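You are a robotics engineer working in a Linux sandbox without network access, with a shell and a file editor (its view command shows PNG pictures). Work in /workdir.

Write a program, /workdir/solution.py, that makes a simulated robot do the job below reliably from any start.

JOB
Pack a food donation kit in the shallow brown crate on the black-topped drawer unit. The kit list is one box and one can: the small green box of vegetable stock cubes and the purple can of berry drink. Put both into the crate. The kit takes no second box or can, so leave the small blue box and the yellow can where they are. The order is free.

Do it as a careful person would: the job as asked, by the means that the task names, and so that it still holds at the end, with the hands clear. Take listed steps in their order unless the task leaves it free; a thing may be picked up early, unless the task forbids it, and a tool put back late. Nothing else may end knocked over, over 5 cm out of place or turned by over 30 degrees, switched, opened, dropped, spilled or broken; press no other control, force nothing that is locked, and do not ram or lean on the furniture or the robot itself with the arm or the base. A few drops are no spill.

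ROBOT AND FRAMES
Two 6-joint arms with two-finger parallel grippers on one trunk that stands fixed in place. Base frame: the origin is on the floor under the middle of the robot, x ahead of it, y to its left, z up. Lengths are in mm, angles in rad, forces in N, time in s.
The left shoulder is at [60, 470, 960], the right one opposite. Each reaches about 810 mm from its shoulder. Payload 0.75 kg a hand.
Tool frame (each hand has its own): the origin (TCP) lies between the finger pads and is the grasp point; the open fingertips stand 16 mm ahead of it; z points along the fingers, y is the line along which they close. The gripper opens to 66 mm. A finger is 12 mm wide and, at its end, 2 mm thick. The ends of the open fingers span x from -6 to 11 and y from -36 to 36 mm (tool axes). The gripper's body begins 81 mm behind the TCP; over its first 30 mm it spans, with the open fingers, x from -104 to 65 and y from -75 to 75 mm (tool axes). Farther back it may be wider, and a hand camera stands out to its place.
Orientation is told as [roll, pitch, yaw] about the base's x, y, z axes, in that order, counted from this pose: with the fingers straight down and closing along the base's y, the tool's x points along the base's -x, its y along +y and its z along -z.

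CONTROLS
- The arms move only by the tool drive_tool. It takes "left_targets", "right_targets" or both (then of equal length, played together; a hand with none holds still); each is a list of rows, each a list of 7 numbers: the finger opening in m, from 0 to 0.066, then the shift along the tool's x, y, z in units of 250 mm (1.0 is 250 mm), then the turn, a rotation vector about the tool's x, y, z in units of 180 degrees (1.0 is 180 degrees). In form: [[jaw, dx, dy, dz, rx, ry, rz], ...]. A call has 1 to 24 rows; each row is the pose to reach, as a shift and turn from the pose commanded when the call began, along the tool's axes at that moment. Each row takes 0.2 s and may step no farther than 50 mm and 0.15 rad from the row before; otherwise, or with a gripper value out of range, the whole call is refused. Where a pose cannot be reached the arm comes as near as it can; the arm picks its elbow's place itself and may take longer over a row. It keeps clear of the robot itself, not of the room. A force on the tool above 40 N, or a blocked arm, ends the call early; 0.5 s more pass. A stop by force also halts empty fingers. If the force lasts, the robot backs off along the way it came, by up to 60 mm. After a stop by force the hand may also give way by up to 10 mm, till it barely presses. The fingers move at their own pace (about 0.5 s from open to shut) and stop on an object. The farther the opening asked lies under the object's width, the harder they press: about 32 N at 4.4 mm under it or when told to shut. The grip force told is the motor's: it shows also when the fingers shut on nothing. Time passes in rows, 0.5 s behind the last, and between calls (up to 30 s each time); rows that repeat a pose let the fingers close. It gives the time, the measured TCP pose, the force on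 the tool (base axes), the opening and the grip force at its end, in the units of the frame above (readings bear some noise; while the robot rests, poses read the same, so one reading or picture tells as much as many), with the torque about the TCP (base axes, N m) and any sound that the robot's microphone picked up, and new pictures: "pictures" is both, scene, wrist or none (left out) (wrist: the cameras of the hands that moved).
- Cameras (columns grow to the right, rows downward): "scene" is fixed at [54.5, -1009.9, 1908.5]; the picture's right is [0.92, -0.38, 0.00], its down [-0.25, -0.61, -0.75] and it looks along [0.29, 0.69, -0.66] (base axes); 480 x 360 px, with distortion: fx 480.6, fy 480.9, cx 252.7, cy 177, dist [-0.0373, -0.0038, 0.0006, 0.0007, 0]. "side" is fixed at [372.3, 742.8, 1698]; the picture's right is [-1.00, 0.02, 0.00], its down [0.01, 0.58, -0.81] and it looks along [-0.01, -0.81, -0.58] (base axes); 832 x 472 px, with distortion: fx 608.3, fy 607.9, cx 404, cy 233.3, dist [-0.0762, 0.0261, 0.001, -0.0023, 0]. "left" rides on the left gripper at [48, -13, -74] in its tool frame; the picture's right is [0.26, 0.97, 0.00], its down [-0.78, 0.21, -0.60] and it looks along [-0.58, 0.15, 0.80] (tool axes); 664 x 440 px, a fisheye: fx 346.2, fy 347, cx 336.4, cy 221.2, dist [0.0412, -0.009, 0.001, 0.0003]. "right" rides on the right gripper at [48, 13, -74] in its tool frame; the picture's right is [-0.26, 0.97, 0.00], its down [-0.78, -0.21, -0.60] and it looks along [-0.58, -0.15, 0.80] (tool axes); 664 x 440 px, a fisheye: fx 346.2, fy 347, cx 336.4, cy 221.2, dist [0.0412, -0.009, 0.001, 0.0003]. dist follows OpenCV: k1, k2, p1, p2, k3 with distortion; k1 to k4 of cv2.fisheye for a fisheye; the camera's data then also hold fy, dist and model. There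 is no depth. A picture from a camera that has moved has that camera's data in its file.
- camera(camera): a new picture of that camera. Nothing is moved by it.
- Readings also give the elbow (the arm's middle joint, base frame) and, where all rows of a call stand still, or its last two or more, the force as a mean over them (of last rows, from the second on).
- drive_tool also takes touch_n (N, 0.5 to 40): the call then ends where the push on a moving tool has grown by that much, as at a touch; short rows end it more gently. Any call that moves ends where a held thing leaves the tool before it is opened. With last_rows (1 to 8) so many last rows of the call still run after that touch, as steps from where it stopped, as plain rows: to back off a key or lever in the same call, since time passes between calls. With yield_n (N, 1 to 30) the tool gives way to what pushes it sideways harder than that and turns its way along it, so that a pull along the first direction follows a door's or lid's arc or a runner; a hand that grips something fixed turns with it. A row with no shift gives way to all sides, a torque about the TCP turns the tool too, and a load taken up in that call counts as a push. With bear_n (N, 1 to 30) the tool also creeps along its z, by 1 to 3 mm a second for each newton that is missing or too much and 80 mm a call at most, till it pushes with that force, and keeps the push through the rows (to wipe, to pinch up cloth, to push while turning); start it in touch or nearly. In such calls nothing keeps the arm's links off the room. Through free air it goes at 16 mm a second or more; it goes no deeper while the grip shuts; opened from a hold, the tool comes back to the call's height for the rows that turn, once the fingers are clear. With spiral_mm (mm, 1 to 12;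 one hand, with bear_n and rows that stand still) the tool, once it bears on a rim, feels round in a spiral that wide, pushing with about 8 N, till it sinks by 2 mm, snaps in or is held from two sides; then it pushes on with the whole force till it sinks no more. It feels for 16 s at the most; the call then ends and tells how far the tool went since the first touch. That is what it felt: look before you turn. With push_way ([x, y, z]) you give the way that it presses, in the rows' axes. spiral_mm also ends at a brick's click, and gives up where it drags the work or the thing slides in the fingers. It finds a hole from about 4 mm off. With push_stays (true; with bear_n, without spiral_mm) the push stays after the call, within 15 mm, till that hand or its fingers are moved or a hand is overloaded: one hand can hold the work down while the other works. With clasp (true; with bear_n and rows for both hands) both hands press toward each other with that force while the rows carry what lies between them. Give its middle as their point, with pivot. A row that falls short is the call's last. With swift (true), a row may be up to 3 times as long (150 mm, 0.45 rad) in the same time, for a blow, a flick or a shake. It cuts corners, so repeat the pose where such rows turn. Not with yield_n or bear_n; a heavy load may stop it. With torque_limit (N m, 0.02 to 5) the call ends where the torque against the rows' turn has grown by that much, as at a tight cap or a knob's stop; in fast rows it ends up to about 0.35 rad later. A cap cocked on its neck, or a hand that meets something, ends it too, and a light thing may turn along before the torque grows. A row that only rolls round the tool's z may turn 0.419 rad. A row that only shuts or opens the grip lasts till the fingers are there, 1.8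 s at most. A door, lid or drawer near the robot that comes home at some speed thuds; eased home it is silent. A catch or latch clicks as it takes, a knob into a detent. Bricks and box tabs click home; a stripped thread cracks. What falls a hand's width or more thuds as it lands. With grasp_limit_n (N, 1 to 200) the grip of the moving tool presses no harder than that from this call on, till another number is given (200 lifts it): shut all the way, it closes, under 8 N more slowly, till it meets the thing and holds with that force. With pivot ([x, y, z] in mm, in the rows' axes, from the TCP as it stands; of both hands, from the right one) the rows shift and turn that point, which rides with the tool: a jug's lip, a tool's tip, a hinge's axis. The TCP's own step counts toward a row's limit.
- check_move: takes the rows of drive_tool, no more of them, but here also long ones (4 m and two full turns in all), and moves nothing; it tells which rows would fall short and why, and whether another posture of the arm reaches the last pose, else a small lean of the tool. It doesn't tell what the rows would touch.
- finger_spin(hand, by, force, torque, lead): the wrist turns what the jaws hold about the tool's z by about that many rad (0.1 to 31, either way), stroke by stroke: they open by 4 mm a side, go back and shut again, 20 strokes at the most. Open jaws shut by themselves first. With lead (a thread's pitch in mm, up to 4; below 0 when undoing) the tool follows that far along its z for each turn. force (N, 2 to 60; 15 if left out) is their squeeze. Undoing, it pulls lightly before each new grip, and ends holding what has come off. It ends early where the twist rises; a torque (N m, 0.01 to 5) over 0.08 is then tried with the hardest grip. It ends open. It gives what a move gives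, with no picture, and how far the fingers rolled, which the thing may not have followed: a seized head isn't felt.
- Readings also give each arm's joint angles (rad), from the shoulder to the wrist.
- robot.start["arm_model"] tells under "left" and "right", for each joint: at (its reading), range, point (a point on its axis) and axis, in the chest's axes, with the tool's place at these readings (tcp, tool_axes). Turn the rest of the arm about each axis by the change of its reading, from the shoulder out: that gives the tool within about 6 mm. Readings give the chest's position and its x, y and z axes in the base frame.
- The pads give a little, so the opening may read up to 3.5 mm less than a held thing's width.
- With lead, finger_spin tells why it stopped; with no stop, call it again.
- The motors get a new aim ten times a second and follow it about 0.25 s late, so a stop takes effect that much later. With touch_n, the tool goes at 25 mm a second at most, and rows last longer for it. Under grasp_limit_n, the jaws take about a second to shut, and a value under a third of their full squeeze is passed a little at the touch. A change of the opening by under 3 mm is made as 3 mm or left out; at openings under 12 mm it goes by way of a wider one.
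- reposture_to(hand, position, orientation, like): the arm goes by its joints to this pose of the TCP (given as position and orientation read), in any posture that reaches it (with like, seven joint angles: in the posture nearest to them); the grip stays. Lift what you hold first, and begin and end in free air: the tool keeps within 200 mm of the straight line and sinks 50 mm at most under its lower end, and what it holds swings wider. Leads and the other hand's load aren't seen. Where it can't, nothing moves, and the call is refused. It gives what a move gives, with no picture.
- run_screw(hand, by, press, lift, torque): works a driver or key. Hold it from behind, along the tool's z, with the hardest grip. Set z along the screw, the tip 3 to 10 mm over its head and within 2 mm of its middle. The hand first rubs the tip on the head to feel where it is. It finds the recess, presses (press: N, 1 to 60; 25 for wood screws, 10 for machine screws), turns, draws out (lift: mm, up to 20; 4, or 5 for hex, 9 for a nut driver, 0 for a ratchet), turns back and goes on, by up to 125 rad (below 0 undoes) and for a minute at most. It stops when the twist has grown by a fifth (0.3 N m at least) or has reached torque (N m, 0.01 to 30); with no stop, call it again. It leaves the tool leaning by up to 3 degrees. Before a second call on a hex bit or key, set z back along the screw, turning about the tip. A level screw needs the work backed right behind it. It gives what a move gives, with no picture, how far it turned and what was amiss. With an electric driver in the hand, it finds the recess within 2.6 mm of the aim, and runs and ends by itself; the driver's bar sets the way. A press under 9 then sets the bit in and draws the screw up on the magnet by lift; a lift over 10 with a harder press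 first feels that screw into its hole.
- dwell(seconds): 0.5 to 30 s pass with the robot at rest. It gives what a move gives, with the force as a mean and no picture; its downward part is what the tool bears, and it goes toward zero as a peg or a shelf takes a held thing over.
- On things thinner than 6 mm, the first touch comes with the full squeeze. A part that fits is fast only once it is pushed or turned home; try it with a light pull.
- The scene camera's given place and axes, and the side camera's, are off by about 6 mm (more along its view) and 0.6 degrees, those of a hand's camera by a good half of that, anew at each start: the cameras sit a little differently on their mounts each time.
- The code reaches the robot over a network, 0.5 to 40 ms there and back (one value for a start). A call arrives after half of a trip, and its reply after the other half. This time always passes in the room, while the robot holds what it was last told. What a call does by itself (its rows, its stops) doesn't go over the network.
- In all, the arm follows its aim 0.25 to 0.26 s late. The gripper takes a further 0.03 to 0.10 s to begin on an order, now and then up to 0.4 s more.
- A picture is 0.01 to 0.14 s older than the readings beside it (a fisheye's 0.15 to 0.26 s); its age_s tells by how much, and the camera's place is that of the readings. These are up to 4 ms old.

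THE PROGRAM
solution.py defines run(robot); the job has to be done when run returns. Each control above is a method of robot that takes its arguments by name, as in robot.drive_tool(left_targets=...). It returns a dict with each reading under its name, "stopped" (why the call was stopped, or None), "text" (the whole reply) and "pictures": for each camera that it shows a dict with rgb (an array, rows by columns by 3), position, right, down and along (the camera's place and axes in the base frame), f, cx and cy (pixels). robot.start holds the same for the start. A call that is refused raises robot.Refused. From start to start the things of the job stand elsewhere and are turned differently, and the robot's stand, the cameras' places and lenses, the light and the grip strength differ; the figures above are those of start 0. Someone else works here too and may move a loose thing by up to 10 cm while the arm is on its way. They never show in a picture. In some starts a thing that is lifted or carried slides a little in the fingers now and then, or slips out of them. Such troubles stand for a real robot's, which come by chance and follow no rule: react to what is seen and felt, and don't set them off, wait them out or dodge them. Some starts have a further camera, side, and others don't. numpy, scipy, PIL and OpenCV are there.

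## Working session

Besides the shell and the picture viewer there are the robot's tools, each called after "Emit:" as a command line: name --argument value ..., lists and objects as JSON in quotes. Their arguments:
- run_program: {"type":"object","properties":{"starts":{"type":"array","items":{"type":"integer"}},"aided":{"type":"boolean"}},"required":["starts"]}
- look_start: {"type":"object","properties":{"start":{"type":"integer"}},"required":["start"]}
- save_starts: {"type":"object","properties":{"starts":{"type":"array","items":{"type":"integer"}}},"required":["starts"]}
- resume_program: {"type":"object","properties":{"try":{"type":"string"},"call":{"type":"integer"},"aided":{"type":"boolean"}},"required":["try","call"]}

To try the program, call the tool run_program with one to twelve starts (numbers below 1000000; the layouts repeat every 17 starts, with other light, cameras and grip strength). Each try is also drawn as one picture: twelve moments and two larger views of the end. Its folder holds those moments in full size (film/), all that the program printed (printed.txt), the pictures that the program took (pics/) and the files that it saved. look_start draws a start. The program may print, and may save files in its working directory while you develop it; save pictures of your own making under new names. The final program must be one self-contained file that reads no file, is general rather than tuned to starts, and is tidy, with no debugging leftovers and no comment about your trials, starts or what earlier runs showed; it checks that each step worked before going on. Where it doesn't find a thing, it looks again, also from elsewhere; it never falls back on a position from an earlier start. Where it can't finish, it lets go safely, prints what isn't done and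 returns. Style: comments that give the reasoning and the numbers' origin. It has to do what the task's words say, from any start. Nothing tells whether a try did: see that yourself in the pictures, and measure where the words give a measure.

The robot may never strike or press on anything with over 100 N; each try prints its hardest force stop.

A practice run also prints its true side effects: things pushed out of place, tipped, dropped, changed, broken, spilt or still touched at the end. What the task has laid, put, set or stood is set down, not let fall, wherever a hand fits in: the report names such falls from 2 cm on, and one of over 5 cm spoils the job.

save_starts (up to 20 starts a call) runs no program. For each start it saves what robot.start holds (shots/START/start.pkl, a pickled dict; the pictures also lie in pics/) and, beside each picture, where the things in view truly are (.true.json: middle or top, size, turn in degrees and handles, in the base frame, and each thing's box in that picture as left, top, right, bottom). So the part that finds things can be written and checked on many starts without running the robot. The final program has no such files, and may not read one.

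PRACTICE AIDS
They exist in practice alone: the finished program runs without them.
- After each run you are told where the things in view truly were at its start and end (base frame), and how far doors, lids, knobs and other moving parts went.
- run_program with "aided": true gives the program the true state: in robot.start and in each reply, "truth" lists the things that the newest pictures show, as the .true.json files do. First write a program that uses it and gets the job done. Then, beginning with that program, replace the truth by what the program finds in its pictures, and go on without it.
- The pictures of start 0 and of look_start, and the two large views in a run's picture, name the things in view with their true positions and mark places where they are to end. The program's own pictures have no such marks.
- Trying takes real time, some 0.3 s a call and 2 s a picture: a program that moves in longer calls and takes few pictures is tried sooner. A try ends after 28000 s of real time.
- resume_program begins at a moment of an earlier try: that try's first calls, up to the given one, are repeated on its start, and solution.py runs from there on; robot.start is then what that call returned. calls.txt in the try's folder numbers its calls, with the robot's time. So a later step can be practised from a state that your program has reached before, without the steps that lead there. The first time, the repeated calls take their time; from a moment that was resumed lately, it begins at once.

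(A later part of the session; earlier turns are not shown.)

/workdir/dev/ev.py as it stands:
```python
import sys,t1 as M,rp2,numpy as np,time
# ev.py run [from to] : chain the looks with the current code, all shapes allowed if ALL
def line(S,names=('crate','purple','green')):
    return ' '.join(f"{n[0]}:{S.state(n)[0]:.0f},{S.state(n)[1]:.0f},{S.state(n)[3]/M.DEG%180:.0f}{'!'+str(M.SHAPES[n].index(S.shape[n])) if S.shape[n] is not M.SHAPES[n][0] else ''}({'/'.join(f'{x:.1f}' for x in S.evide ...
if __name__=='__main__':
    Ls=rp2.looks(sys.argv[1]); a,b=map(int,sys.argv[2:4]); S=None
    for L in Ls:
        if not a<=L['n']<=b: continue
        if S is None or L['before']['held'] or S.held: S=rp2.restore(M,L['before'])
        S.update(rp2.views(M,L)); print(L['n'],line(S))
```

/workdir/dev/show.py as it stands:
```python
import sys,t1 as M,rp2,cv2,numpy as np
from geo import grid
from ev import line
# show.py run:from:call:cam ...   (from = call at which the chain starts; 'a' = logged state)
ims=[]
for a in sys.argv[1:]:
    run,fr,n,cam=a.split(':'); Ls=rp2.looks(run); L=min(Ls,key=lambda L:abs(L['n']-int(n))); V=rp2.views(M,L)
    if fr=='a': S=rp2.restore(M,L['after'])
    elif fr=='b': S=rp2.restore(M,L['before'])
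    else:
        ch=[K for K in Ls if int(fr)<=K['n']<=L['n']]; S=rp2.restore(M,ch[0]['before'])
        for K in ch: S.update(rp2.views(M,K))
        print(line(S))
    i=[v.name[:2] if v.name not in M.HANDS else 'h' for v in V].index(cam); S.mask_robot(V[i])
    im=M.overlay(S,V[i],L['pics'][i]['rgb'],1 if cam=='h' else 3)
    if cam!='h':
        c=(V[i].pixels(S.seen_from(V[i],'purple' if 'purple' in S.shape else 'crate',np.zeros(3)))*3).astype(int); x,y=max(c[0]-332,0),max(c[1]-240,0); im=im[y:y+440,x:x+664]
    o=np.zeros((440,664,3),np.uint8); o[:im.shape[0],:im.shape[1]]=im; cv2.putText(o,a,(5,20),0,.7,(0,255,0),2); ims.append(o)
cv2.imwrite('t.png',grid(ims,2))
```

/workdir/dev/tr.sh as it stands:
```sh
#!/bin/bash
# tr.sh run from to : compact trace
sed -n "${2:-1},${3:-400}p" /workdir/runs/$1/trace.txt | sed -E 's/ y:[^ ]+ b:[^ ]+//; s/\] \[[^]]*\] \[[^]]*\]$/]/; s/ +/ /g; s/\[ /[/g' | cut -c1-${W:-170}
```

```bash
cd /workdir/dev && W=150 ./tr.sh 016_start7 14 44; echo; W=150 ./tr.sh 016_start11 14 62
```

```text
 18 t= 17.8 take n= 9 -> [397.8 41.5 988.2] -52 35.5 e=[-0. -0.2 5.5] F=[-0.3 -2. 7.5] w=65.9 g=0.0 
 19 t= 18.5 take/settle n= 1 -> [396.8 42.8 981.7] -52 35.5 e=[0.7 0.6 4.8] F=[0.9 -0.7 7.3] w=65.9 g=0.0 
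 20 t= 19.6 take/grip n= 3 -> [396.7 42.6 981.3] -52 35.4 e=[0.6 0.4 4.3] F=[-4.9 6.7 3.2] w=65.0 g=23.8 
 21 t= 21.2 bring/carry n= 5 -> [397. 42.2 1014.7] -52 32.4 e=[0.4 -0.5 -26.8] F=[-0.5 1.2 -12.1] w=65.0 g=24.6 
 FAULT at row 8 inset -113 [-229. -210. -200. -191. -172. -153. -134. -115. -96. -77. -58. -39. -20. -1. 18. 37. 56. 75. 94. 113. 118. 99.]
 22 t= 25.4 bring/carry n=17 -> [386.7 210.7 1076.7] -31 34.0 e=[2.1 -3.4 -7.2] F=[5.8 -7.9 -0.3] w=61.7 g=22.9 
 LOOK c:446,407,86(0.3/0.8) p:387,211,-32(1.3/0.2) g:388,186,-31(0.0/0.9) [3.9 3.9 -0.3]
 SPOT purple [368.6 442.7 987. ] [-5. 35.]
 26 t= 28.5 set_down n=16 -> [383.7 258.3 1069.7] -26 33.6 e=[13.4 -185.2 22.6] F=[-2.1 0. 0. ] w=0.0 g=18.8 STOP stopped in row 4 (left hand): the he
 27 t= 29.8 back_off/open/grip n= 3 -> [383.6 258.3 1069.6] -26 33.6 e=[-0.1 0. -0.1] F=[2.4 -0.9 1.4] w=20.0 g=0.0 
 28 t= 30.6 back_off/withdraw n= 1 -> [382.8 257.1 1069.3] -26 33.5 e=[-0.8 -1.2 -0.3] F=[-0.2 -0.5 -0.6] w=20.0 g=0.0 
 29 t= 32.4 back_off/withdraw n= 6 -> [341.9 279. 1135.1] -26 32.6 e=[3. -1.5 -9.6] F=[3. -1.5 -7.1] w=20.0 g=0.1 
 30 t= 33.7 back_off/open/grip n= 3 -> [340.4 278.6 1137.8] -26 32.7 e=[1.5 -1.9 -6.9] F=[6.6 -5.7 4. ] w=65.9 g=0.1 
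 31 t= 35.4 find/travel n= 6 -> [333.4 291.7 1157.2] -33 5.8 e=[-0.4 0.7 1.7] F=[-9.6 5.6 -10.4] w=65.9 g=0.0 
 LOOK c:449,426,86(0.7/1.1) p:555,128,32!1(0.7/0.7) g:383,177,-28(0.6/0.9) [4.7 5. 0.6]
 GRASP purple 20386 [554.8 127.9 939.3] [31.8 40. ] 66.0
 35 t= 38.7 take/open/grip n= 3 -> [333.8 292.9 1156.7] -34 5.8 e=[-0.1 0.6 2.2] F=[-8.7 4.4 -8.4] w=65.9 g=0.0 
 36 t= 42.7 take/travel n=17 -> [484.3 114.7 1102. ] 31 59.6 e=[1.6 -1.9 3.8] F=[1.6 0.9 4.1] w=65.9 g=0.0 
 LOOK c:450,424,86(0.5/0.4) p:555,127,32!1(0.0/0.7) g:381,173,-31(0.0/1.0) [-1.8 6. 0.8]
 40 t= 45.0 back_off/open/grip n= 3 -> [486.7 117.6 1107.1] 34 60.2 e=[1.5 -1.4 3.3] F=[0.4 0.6 3.2] w=65.9 g=0.0 
 41 t= 49.6 find/travel n=19 -> [462.7 188.9 1135.5] -35 20.3 e=[-1.8 -0.7 2.2] F=[-14.7 9.2 -11.7] w=65.9 g=0.0 
 LOOK c:449,425,86(0.2/0.9) p:554,127,33!1(0.8/0.7) g:381,172,-33(0.0/1.0) [5.5 1.8 1.6]
 GRASP purple 24375 [554.5 127.5 939.1] [33.2 40. ] 66.0
 45 t= 52.7 take/open/grip n= 3 -> [455.4 189.9 1132.3] -36 20.4 e=[-1.3 -0.5 2.4] F=[-11.5 7.9 -7.7] w=65.9 g=0.1 
 46 t= 57.4 take/travel n=20 -> [483.8 115.2 1104.9] 33 59.9 e=[0.7 0.1 7. ] F=[0.7 1.9 3.1] w=65.9 g=0.1 
 LOOK c:450,424,86(0.4/0.5) p:554,127,33!1(0.0/0.7) g:381,171,-34(0.0/1.0) [-0.5 6.4 1.6]
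 50 t= 59.8 back_off/open/grip n= 3 -> [483.7 120.3 1110.2] 35 60.0 e=[0.4 0. 6.8] F=[-0.6 1.8 4.4] w=65.9 g=0.0 
 51 t= 64.5 find/travel n=21 -> [463. 188.2 1134.9] -35 20.3 e=[-1.3 -1.1 1.6] F=[-15.6 9. -11.6] w=65.9 g=0.1 
 LOOK c:449,425,86(0.2/1.0) p:554,127,33!1(0.8/0.7) g:381,171,-34(0.0/1.0) [5. 0.4 2.7]
 GRASP purple 24286 [554.3 127.1 938.9] [33.3 40. ] 66.0
 55 t= 67.6 take/open/grip n= 3 -> [455.7 186.4 1132.3] -36 20.3 e=[-1.1 -1.1 2.1] F=[-13.4 8.5 -9.8] w=65.9 g=0.0 

 18 t= 18.4 take/settle n= 1 -> [349.8 -195.2 983.3] 44 45.2 e=[-0.3 1.4 8.4] F=[1.4 1.9 7. ] w=66.1 g=0.1 
 19 t= 19.5 take/grip n= 3 -> [349.6 -195.8 982.8] 43 45.2 e=[-0.5 0.7 7.9] F=[0.8 -1. 6.2] w=64.4 g=30.2 
 20 t= 20.9 bring/carry n= 4 -> [348.1 -196.8 1022.9] 44 43.6 e=[-1.5 -0.9 -10.1] F=[-0.4 -0.2 -9.4] w=65.5 g=0.1 
 FAULT at row 8 inset -73 [-177. -159. -150. -141. -123. -105. -86. -68. -50. -32. -14. 5. 23. 41. 59. 77.]
 21 t= 25.3 bring/carry n=17 -> [509.4 -124.8 1107.2] 39 44.8 e=[-2.8 -1. -0.2] F=[-13.2 -8.5 -6.3] w=0.0 g=23.2 
 22 t= 26.6 back_off/open/grip n= 3 -> [509.8 -124.6 1106.8] 39 44.8 e=[-2.4 -0.8 -0.6] F=[-13.7 -8.9 -6.9] w=19.9 g=0.1 
 23 t= 28.1 back_off/open/grip n= 3 -> [510.1 -124.7 1107.2] 39 44.8 e=[-2.1 -0.9 -0.2] F=[-8.8 -5.6 -5.1] w=65.8 g=0.0 
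 24 t= 29.8 find/travel n= 6 -> [435.7 -182.6 1141.8] 37 15.3 e=[0.5 -0.8 -0.3] F=[-16.8 -13. -15. ] w=65.8 g=0.1 
 LOOK c:646,-26,46(0.5/0.7) p:472,-132,39!1(0.7/0.0) g:476,-129,-63(0.1/0.4) [1.4 -2.6 -2.4]
 GRASP purple 1674 [472. -132.4 940. ] [39.3 35. ] 66.0
 28 t= 32.9 take/open/grip n= 3 -> [440.3 -183.1 1141.9] 34 15.1 e=[0. -0.9 0.8] F=[-14. -11.3 -11.2] w=65.8 g=0.0 
 29 t= 34.5 take/travel n= 5 -> [412.3 -182.2 1048.2] 39 33.6 e=[2.5 1. -6.5] F=[12.3 9.6 3.8] w=65.8 g=0.1 
 LOOK c:646,-25,47(0.0/0.7) p:517,-123,5(0.9/-0.2) g:475,-127,-64(0.4/0.4) [3.2 4. -2.7]
 33 t= 36.6 back_off/withdraw n= 1 -> [406.1 -177.4 1046.9] 40 33.6 e=[-0.3 0.6 -0.6] F=[2.6 3.8 1.2] w=65.8 g=0.0 
 34 t= 38.4 back_off/withdraw n= 6 -> [370.4 -207.7 1111.4] 41 32.2 e=[1.9 2.4 -11.3] F=[-0.7 0.7 -9.2] w=65.8 g=0.0 
 35 t= 39.5 back_off/open/grip n= 3 -> [370. -207.8 1112.3] 41 32.2 e=[1.5 2.3 -10.4] F=[0.2 0.1 -8.3] w=65.8 g=0.1 
 36 t= 41.0 find/travel n= 5 -> [439.6 -177.3 1142.4] 38 15.1 e=[-2.5 2.7 0.2] F=[-16.8 -11.5 -15.3] w=65.8 g=0.1 
 LOOK c:646,-26,46(0.6/0.7) p:475,-138,19!1(0.6/-0.0) g:475,-127,-63(0.0/0.4) [0.6 -0.6 -2.9]
 GRASP purple 4998 [475.3 -138.1 939.9] [19.2 20. ] 66.0
 40 t= 44.2 take/open/grip n= 3 -> [444.9 -179.8 1144.2] 36 15.1 e=[-1.8 2.8 1.5] F=[-14. -9.9 -11.4] w=65.8 g=0.0 
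 41 t= 45.8 take/travel n= 5 -> [433. -151.2 1061. ] 20 18.7 e=[2.9 2.6 -10.5] F=[16.1 13.5 7.4] w=65.8 g=0.1 
 LOOK c:647,-26,46(0.1/0.7) p:540,-150,85!1(0.9/-0.5) g:450,-121,31(0.2/0.2) [-0.2 -2.7 -1.9]
 45 t= 48.2 back_off/withdraw n= 2 -> [432.7 -151.7 1058.7] 20 20.1 e=[-1.5 1.1 -1. ] F=[-8.2 -7. -6.2] w=65.8 g=0.1 
 46 t= 49.9 back_off/withdraw n= 6 -> [407. -162.4 1130. ] 20 18.5 e=[2.1 1.3 -14.2] F=[0.3 -1.9 -10. ] w=65.8 g=0.1 
 47 t= 51.0 back_off/open/grip n= 3 -> [406.5 -162.1 1132.2] 20 18.7 e=[1.6 1.6 -12. ] F=[-1.9 -3.4 -9.2] w=65.8 g=0.1 
 48 t= 52.5 find/travel n= 5 -> [461.3 -203.6 1142.1] 33 15.0 e=[-0.5 -1.7 -0.1] F=[-18.4 -11. -14.9] w=65.8 g=0.0 
 LOOK c:646,-26,46(0.6/0.7) p:463,-140,36!1(0.6/0.1) g:450,-121,31(0.0/0.3) [1.5 -2. -2.8]
 GRASP purple 2100 [462.5 -139.6 939.9] [35.5 40. ] 66.0
 52 t= 55.7 take/open/grip n= 3 -> [460.2 -204.1 1142.6] 33 13.5 e=[0.3 -1.8 -0.1] F=[-5.5 -4.3 -3.1] w=65.8 g=0.1 
 53 t= 57.3 take/travel n= 5 -> [391.7 -191.7 1041.8] 35 38.7 e=[2.4 0.2 -5.4] F=[11.9 7.5 3.2] w=65.8 g=0.1 
 LOOK c:646,-26,46(0.0/0.7) p:463,-139,36!1(-0.1/0.1) g:450,-121,31(0.5/0.3) [3.2 4.2 -3.3]
 57 t= 59.4 back_off/withdraw n= 1 -> [385.9 -187.8 1040.1] 38 39.1 e=[-0.1 -0.1 -0.4] F=[2.4 2.6 2. ] w=65.8 g=0.1 
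 58 t= 61.1 back_off/withdraw n= 6 -> [341.5 -223.5 1101.6] 38 37.8 e=[0.5 -1.1 -8.8] F=[-0.2 -1.5 -9.3] w=65.8 g=0.1 
 59 t= 62.2 back_off/open/grip n= 3 -> [341.3 -223.5 1102.2] 38 37.8 e=[0.3 -1.1 -8.2] F=[1.1 -0.9 -9.4] w=65.8 g=0.1 
 60 t= 64.5 find/travel n= 9 -> [400.4 -188.9 1150.8] 40 10.1 e=[-2.7 -1. 1.2] F=[-15.2 -11.1 -14.1] w=65.8 g=0.1 
 LOOK c:646,-26,46(0.5/0.7) p:462,-140,36!1(0.4/0.1) g:450,-121,31(0.1/0.3) [1.3 -1.9 -2.9]
 GRASP purple 2067 [462.2 -139.8 939.7] [35.8 40. ] 66.0
 64 t= 67.7 take/open/grip n= 3 -> [406.4 -192.6 1151.4] 37 10.0 e=[-1.9 -0.9 2.2] F=[-13.2 -9.6 -12.4] w=65.8 g=0.2 
 65 t= 69.4 take/travel n= 6 -> [390.8 -193. 1041.2] 36 38.7 e=[1.6 -0.6 -5.8] F=[13. 8.8 3.1] w=65.8 g=0.1 
 LOOK c:647,-26,46(0.0/0.7) p:462,-139,36!1(-0.1/0.1) g:450,-122,31(0.5/0.3) [3.3 4.1 -3.3]
 69 t= 71.4 back_off/withdraw n= 1 -> [384.6 -187.9 1039.2] 38 38.9 e=[-0.7 1. -1. ] F=[5.7 6.8 5.4] w=65.8 g=0.0 
 70 t= 73.2 back_off/withdraw n= 6 -> [341.2 -223.9 1102. ] 38 37.7 e=[0.7 -0.5 -8.3] F=[0.8 -0.9 -10.1] w=65.8 g=0.2 
 71 t= 74.3 back_off/open/grip n= 3 -> [340.8 -224. 1102.8] 38 37.7 e=[0.3 -0.6 -7.5] F=[1.2 -0.5 -8.8] w=65.8 g=0.1 
 72 t= 76.6 find/travel n= 9 -> [400.4 -187.6 1149.7] 40 10.2 e=[-2.6 0.5 0.2] F=[-15.3 -11.6 -14.8] w=65.8 g=0.1 
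 LOOK c:647,-26,46(0.5/0.7) p:463,-140,36!1(0.5/0.1) g:450,-122,31(0.1/0.3) [1.7 -2.3 -3. ]
 GRASP purple 2009 [462.6 -139.5 939.5] [36. 40.] 66.0
 76 t= 79.7 take/open/grip n= 3 -> [406.1 -191.7 1150. ] 37 10.1 e=[-1.9 0.7 0.8] F=[-13.3 -9.8 -11.6] w=65.8 g=0.1 
 77 t= 81.4 take/travel n= 6 -> [393.4 -192. 1042.6] 36 38.8 e=[3.7 0.4 -4.3] F=[11.1 9.5 4. ] w=65.8 g=0.0 
 LOOK c:647,-26,46(0.0/0.7) p:462,-139,36!1(-0.1/0.1) g:450,-122,31(0.4/0.3) [3.4 4. -3.4]
```

```bash
cd /workdir/dev && python show.py 016_start11:a:27:h 016_start11:a:27:sc 016_start11:a:32:h 016_start11:a:56:h 016_start11:a:51:h 016_start7:a:34:h 2>&1 | tail -4
```

```text
(no output)
```

View /workdir/dev/t.png

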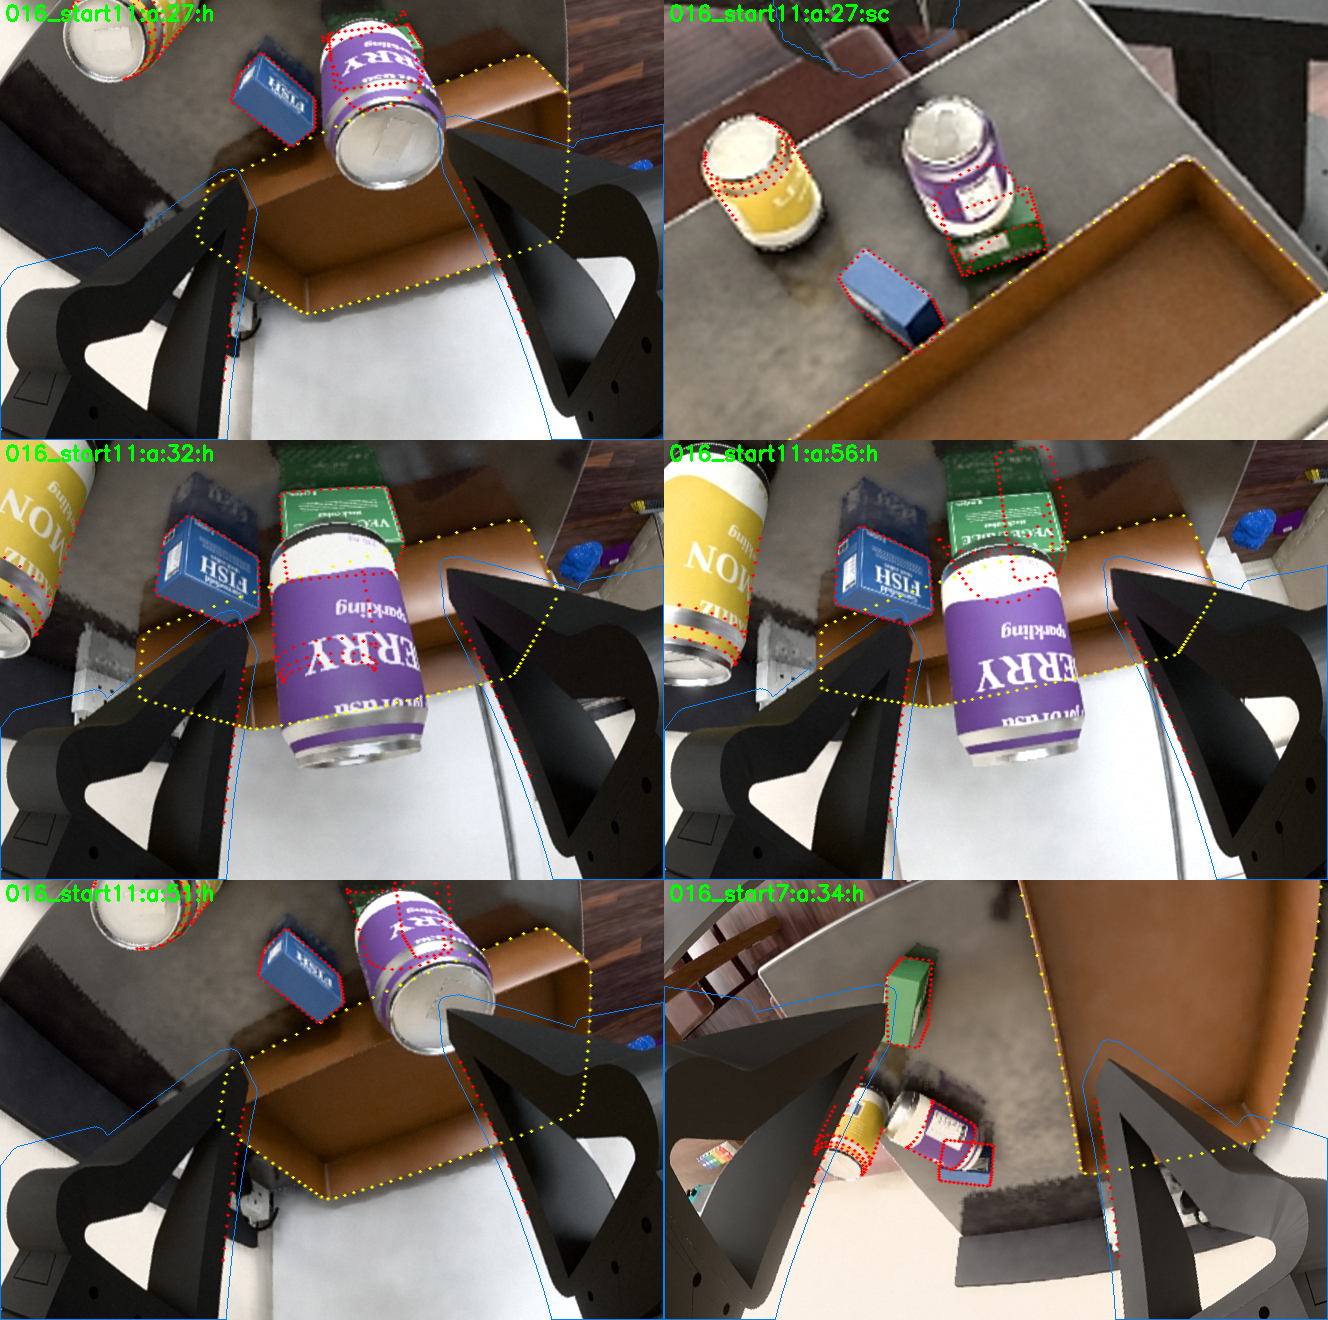

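```bash
cd /workdir/dev && for r in 016_start24 016_start11; do grep -B2 -A1 "short by" ../runs/$r/trace.txt | sed -E 's/ y:[^ ]+ b:[^ ]+//; s/ +/ /g' | cut -c1-260; echo; done; grep -n -B3 "left the tool\|w=0.0" ../runs/016_start{9,24}/trace.txt | cut -d/ -f4- | sed -E 's/ +/ /g' | cut -c1-170 | head -40
```

```text
 38 t= 45.0 take/settle n= 1 -> [526.2 170.3 936.9] -127 -0.1 e=[ 1.4 0.8 -27.3] F=[ 7.4 -6.5 -6.3] w=65.6 g=0.4 
 39 t= 46.1 take/grip n= 3 -> [526.2 170.7 937.1] -127 -0.1 e=[ 1.4 1.2 -27.1] F=[ 25.7 -18.2 0.1] w=64.3 g=24.5 
 40 t= 48.0 bring/carry n= 9 -> [ 509.3 181.4 1038.2] -127 -0.1 e=[ 8.3 -5.5 -54.8] F=[-11.6 7.4 -5.1] w=64.3 g=24.8 ['left hand out of reach, approached as far as the arm can: row 6 (row 6: the arm is stretched; short by 6.0 mm and 0.0 rad)']
 42 t= 50.0 bring/carry n= 3 -> [ 490.6 194.7 1028.3] -127 -0.1 e=[ 6.2 -3.3 -30.1] F=[ 29.7 -20.2 6.3] w=64.3 g=24.7 

 LOOK c:659,-17,46(0.2/0.6) p:581,-203,-14!1(0.0/0.7) g:454,-138,64(0.5/0.8) [-10.2 -0.8 -2.9] [ 0.9 -2.1 -2.1] [ 4.1 -1.6 -1.7]
187 t=192.0 back_off/withdraw n= 2 -> [ 465.6 -154.1 1036.4] -63 3.2 e=[ 3.6 4.3 -14.1] F=[24.2 20.2 8.8] w=43.8 g=0.1 
188 t=193.5 back_off/withdraw n= 4 -> [ 448.7 -164.2 1111.3] -63 2.8 e=[ 0.5 -0.4 -5. ] F=[-5.3 -5.4 -2.2] w=43.8 g=0.1 ['right hand out of reach, approached as far as the arm can: row 4 (row 4: joint 5 at its end (1 is at the shoulder); short by 5.0 mm and 0.
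190 t=199.7 find/travel n=24 -> [ 406.2 -179.9 1126.4] 27 6.8 e=[ 3.8 4.3 -17.4] F=[17.6 16.1 12.6] w=43.8 g=0.0 

trace.txt-12- 16 t= 15.5 take n= 8 -> [ 374.7 -230.4 991.2] 37 36.4 e=[-1.3 1.6 5.3] F=[-0.2 2.7 7.5] w=65.9 g=0.0 
trace.txt-13- 17 t= 16.3 take/settle n= 1 -> [ 372.6 -234.9 982.5] 37 35.2 e=[-0.3 0.3 4.6] F=[1.4 0.4 7.2] w=65.9 g=0.1 
trace.txt-14- 18 t= 17.6 take/grip n= 3 -> [ 372.5 -235. 981.8] 37 35.1 e=[-0.4 0.2 3.9] F=[-0.3 2. 6.8] w=65.5 g=22.7 
trace.txt:15: 19 t= 20.6 bring/carry n= 6 -> [ 371.7 -235.7 1051.6] 37 33.5 e=[ -0.8 -0.7 -10.3] F=[0.6 2.7 0.9] w=0.0 g=13.0 STOP stopped in row 6 (right hand): the held
--
trace.txt-29- 38 t= 43.0 take/grip n= 3 -> [ 267.7 -219.8 939.2] -13 40.1 e=[1.5 3.2 4.6] F=[-3.7 2.4 8.8] w=64.8 g=23.0 
trace.txt-30- 39 t= 44.9 bring/carry n= 5 -> [ 266.5 -221.1 999. ] -14 39.9 e=[ -1.2 -1.2 -10.4] F=[ 2.1 -0.1 -12.6] w=64.8 g=23.1 
trace.txt-31- FAULT at row 11 inset -29 [-146. -133. -126. -119. -105. -92. -78. -64. -51. -37. -23. -10. 4. 17. 31. 45. 58. 72. 86. 99. 113. 107. 93.]
trace.txt:32: 40 t= 49.8 bring/carry n=20 -> [ 501.2 -210.2 1100.9] 6 40.0 e=[-2. 0.8 0.9] F=[-6.9 -4.2 -2.3] w=0.0 g=18.3 
--
trace.txt-13- 17 t= 17.0 take/grip n= 3 -> [399.4 42.9 986.1] -51 35.3 e=[ 0.5 -0.2 4.4] F=[-1.9 2.2 5.3] w=64.8 g=25.0 
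trace.txt-14- 18 t= 18.5 bring/carry n= 4 -> [ 399.9 42.5 1015.9] -51 32.9 e=[ 0.5 -0.4 -20.4] F=[ -5.7 5.4 -10.7] w=64.8 g=25.3 
trace.txt-15- FAULT at row 10 inset -90 [-234. -215. -205. -196. -177. -158. -139. -120. -101. -81. -62. -43. -24. -5. 14. 33. 53. 72. 91. 110. 121. 101.]
trace.txt:16: 19 t= 23.2 bring/carry n=19 -> [ 387. 251.7 1095.9] -27 34.1 e=[ 3.4 -2.3 -7.5] F=[12.3 -6.9 2.9] w=0.0 g=20.0 
--
trace.txt-60- 77 t= 88.6 take n= 7 -> [356.7 170.8 941.7] -21 15.0 e=[-2.8 -0.9 -0.8] F=[ 0. -1.9 7.2] w=55.9 g=0.1 
trace.txt-61- 78 t= 91.1 take/grip n= 3 -> [357.7 171.5 939. ] -21 14.9 e=[-1.8 -0.2 -3.5] F=[ 1.4 -2.2 6.8] w=28.1 g=11.1 
trace.txt-62- 79 t= 92.5 bring/carry n= 4 -> [356.1 174.3 967.1] -21 12.6 e=[ -1.6 2.8 -22.2] F=[ 1.2 -2.2 -10.1] w=28.1 g=10.4 
trace.txt:63: 80 t= 95.6 bring/carry n=20 -> [ 441.8 299.1 1046.1] -13 12.8 e=[-107.7 -157.5 30.9] F=[-2. 1.9 -2.7] w=0.0 g=0.0 STOP stopped in row 11 (left hand): the he
```

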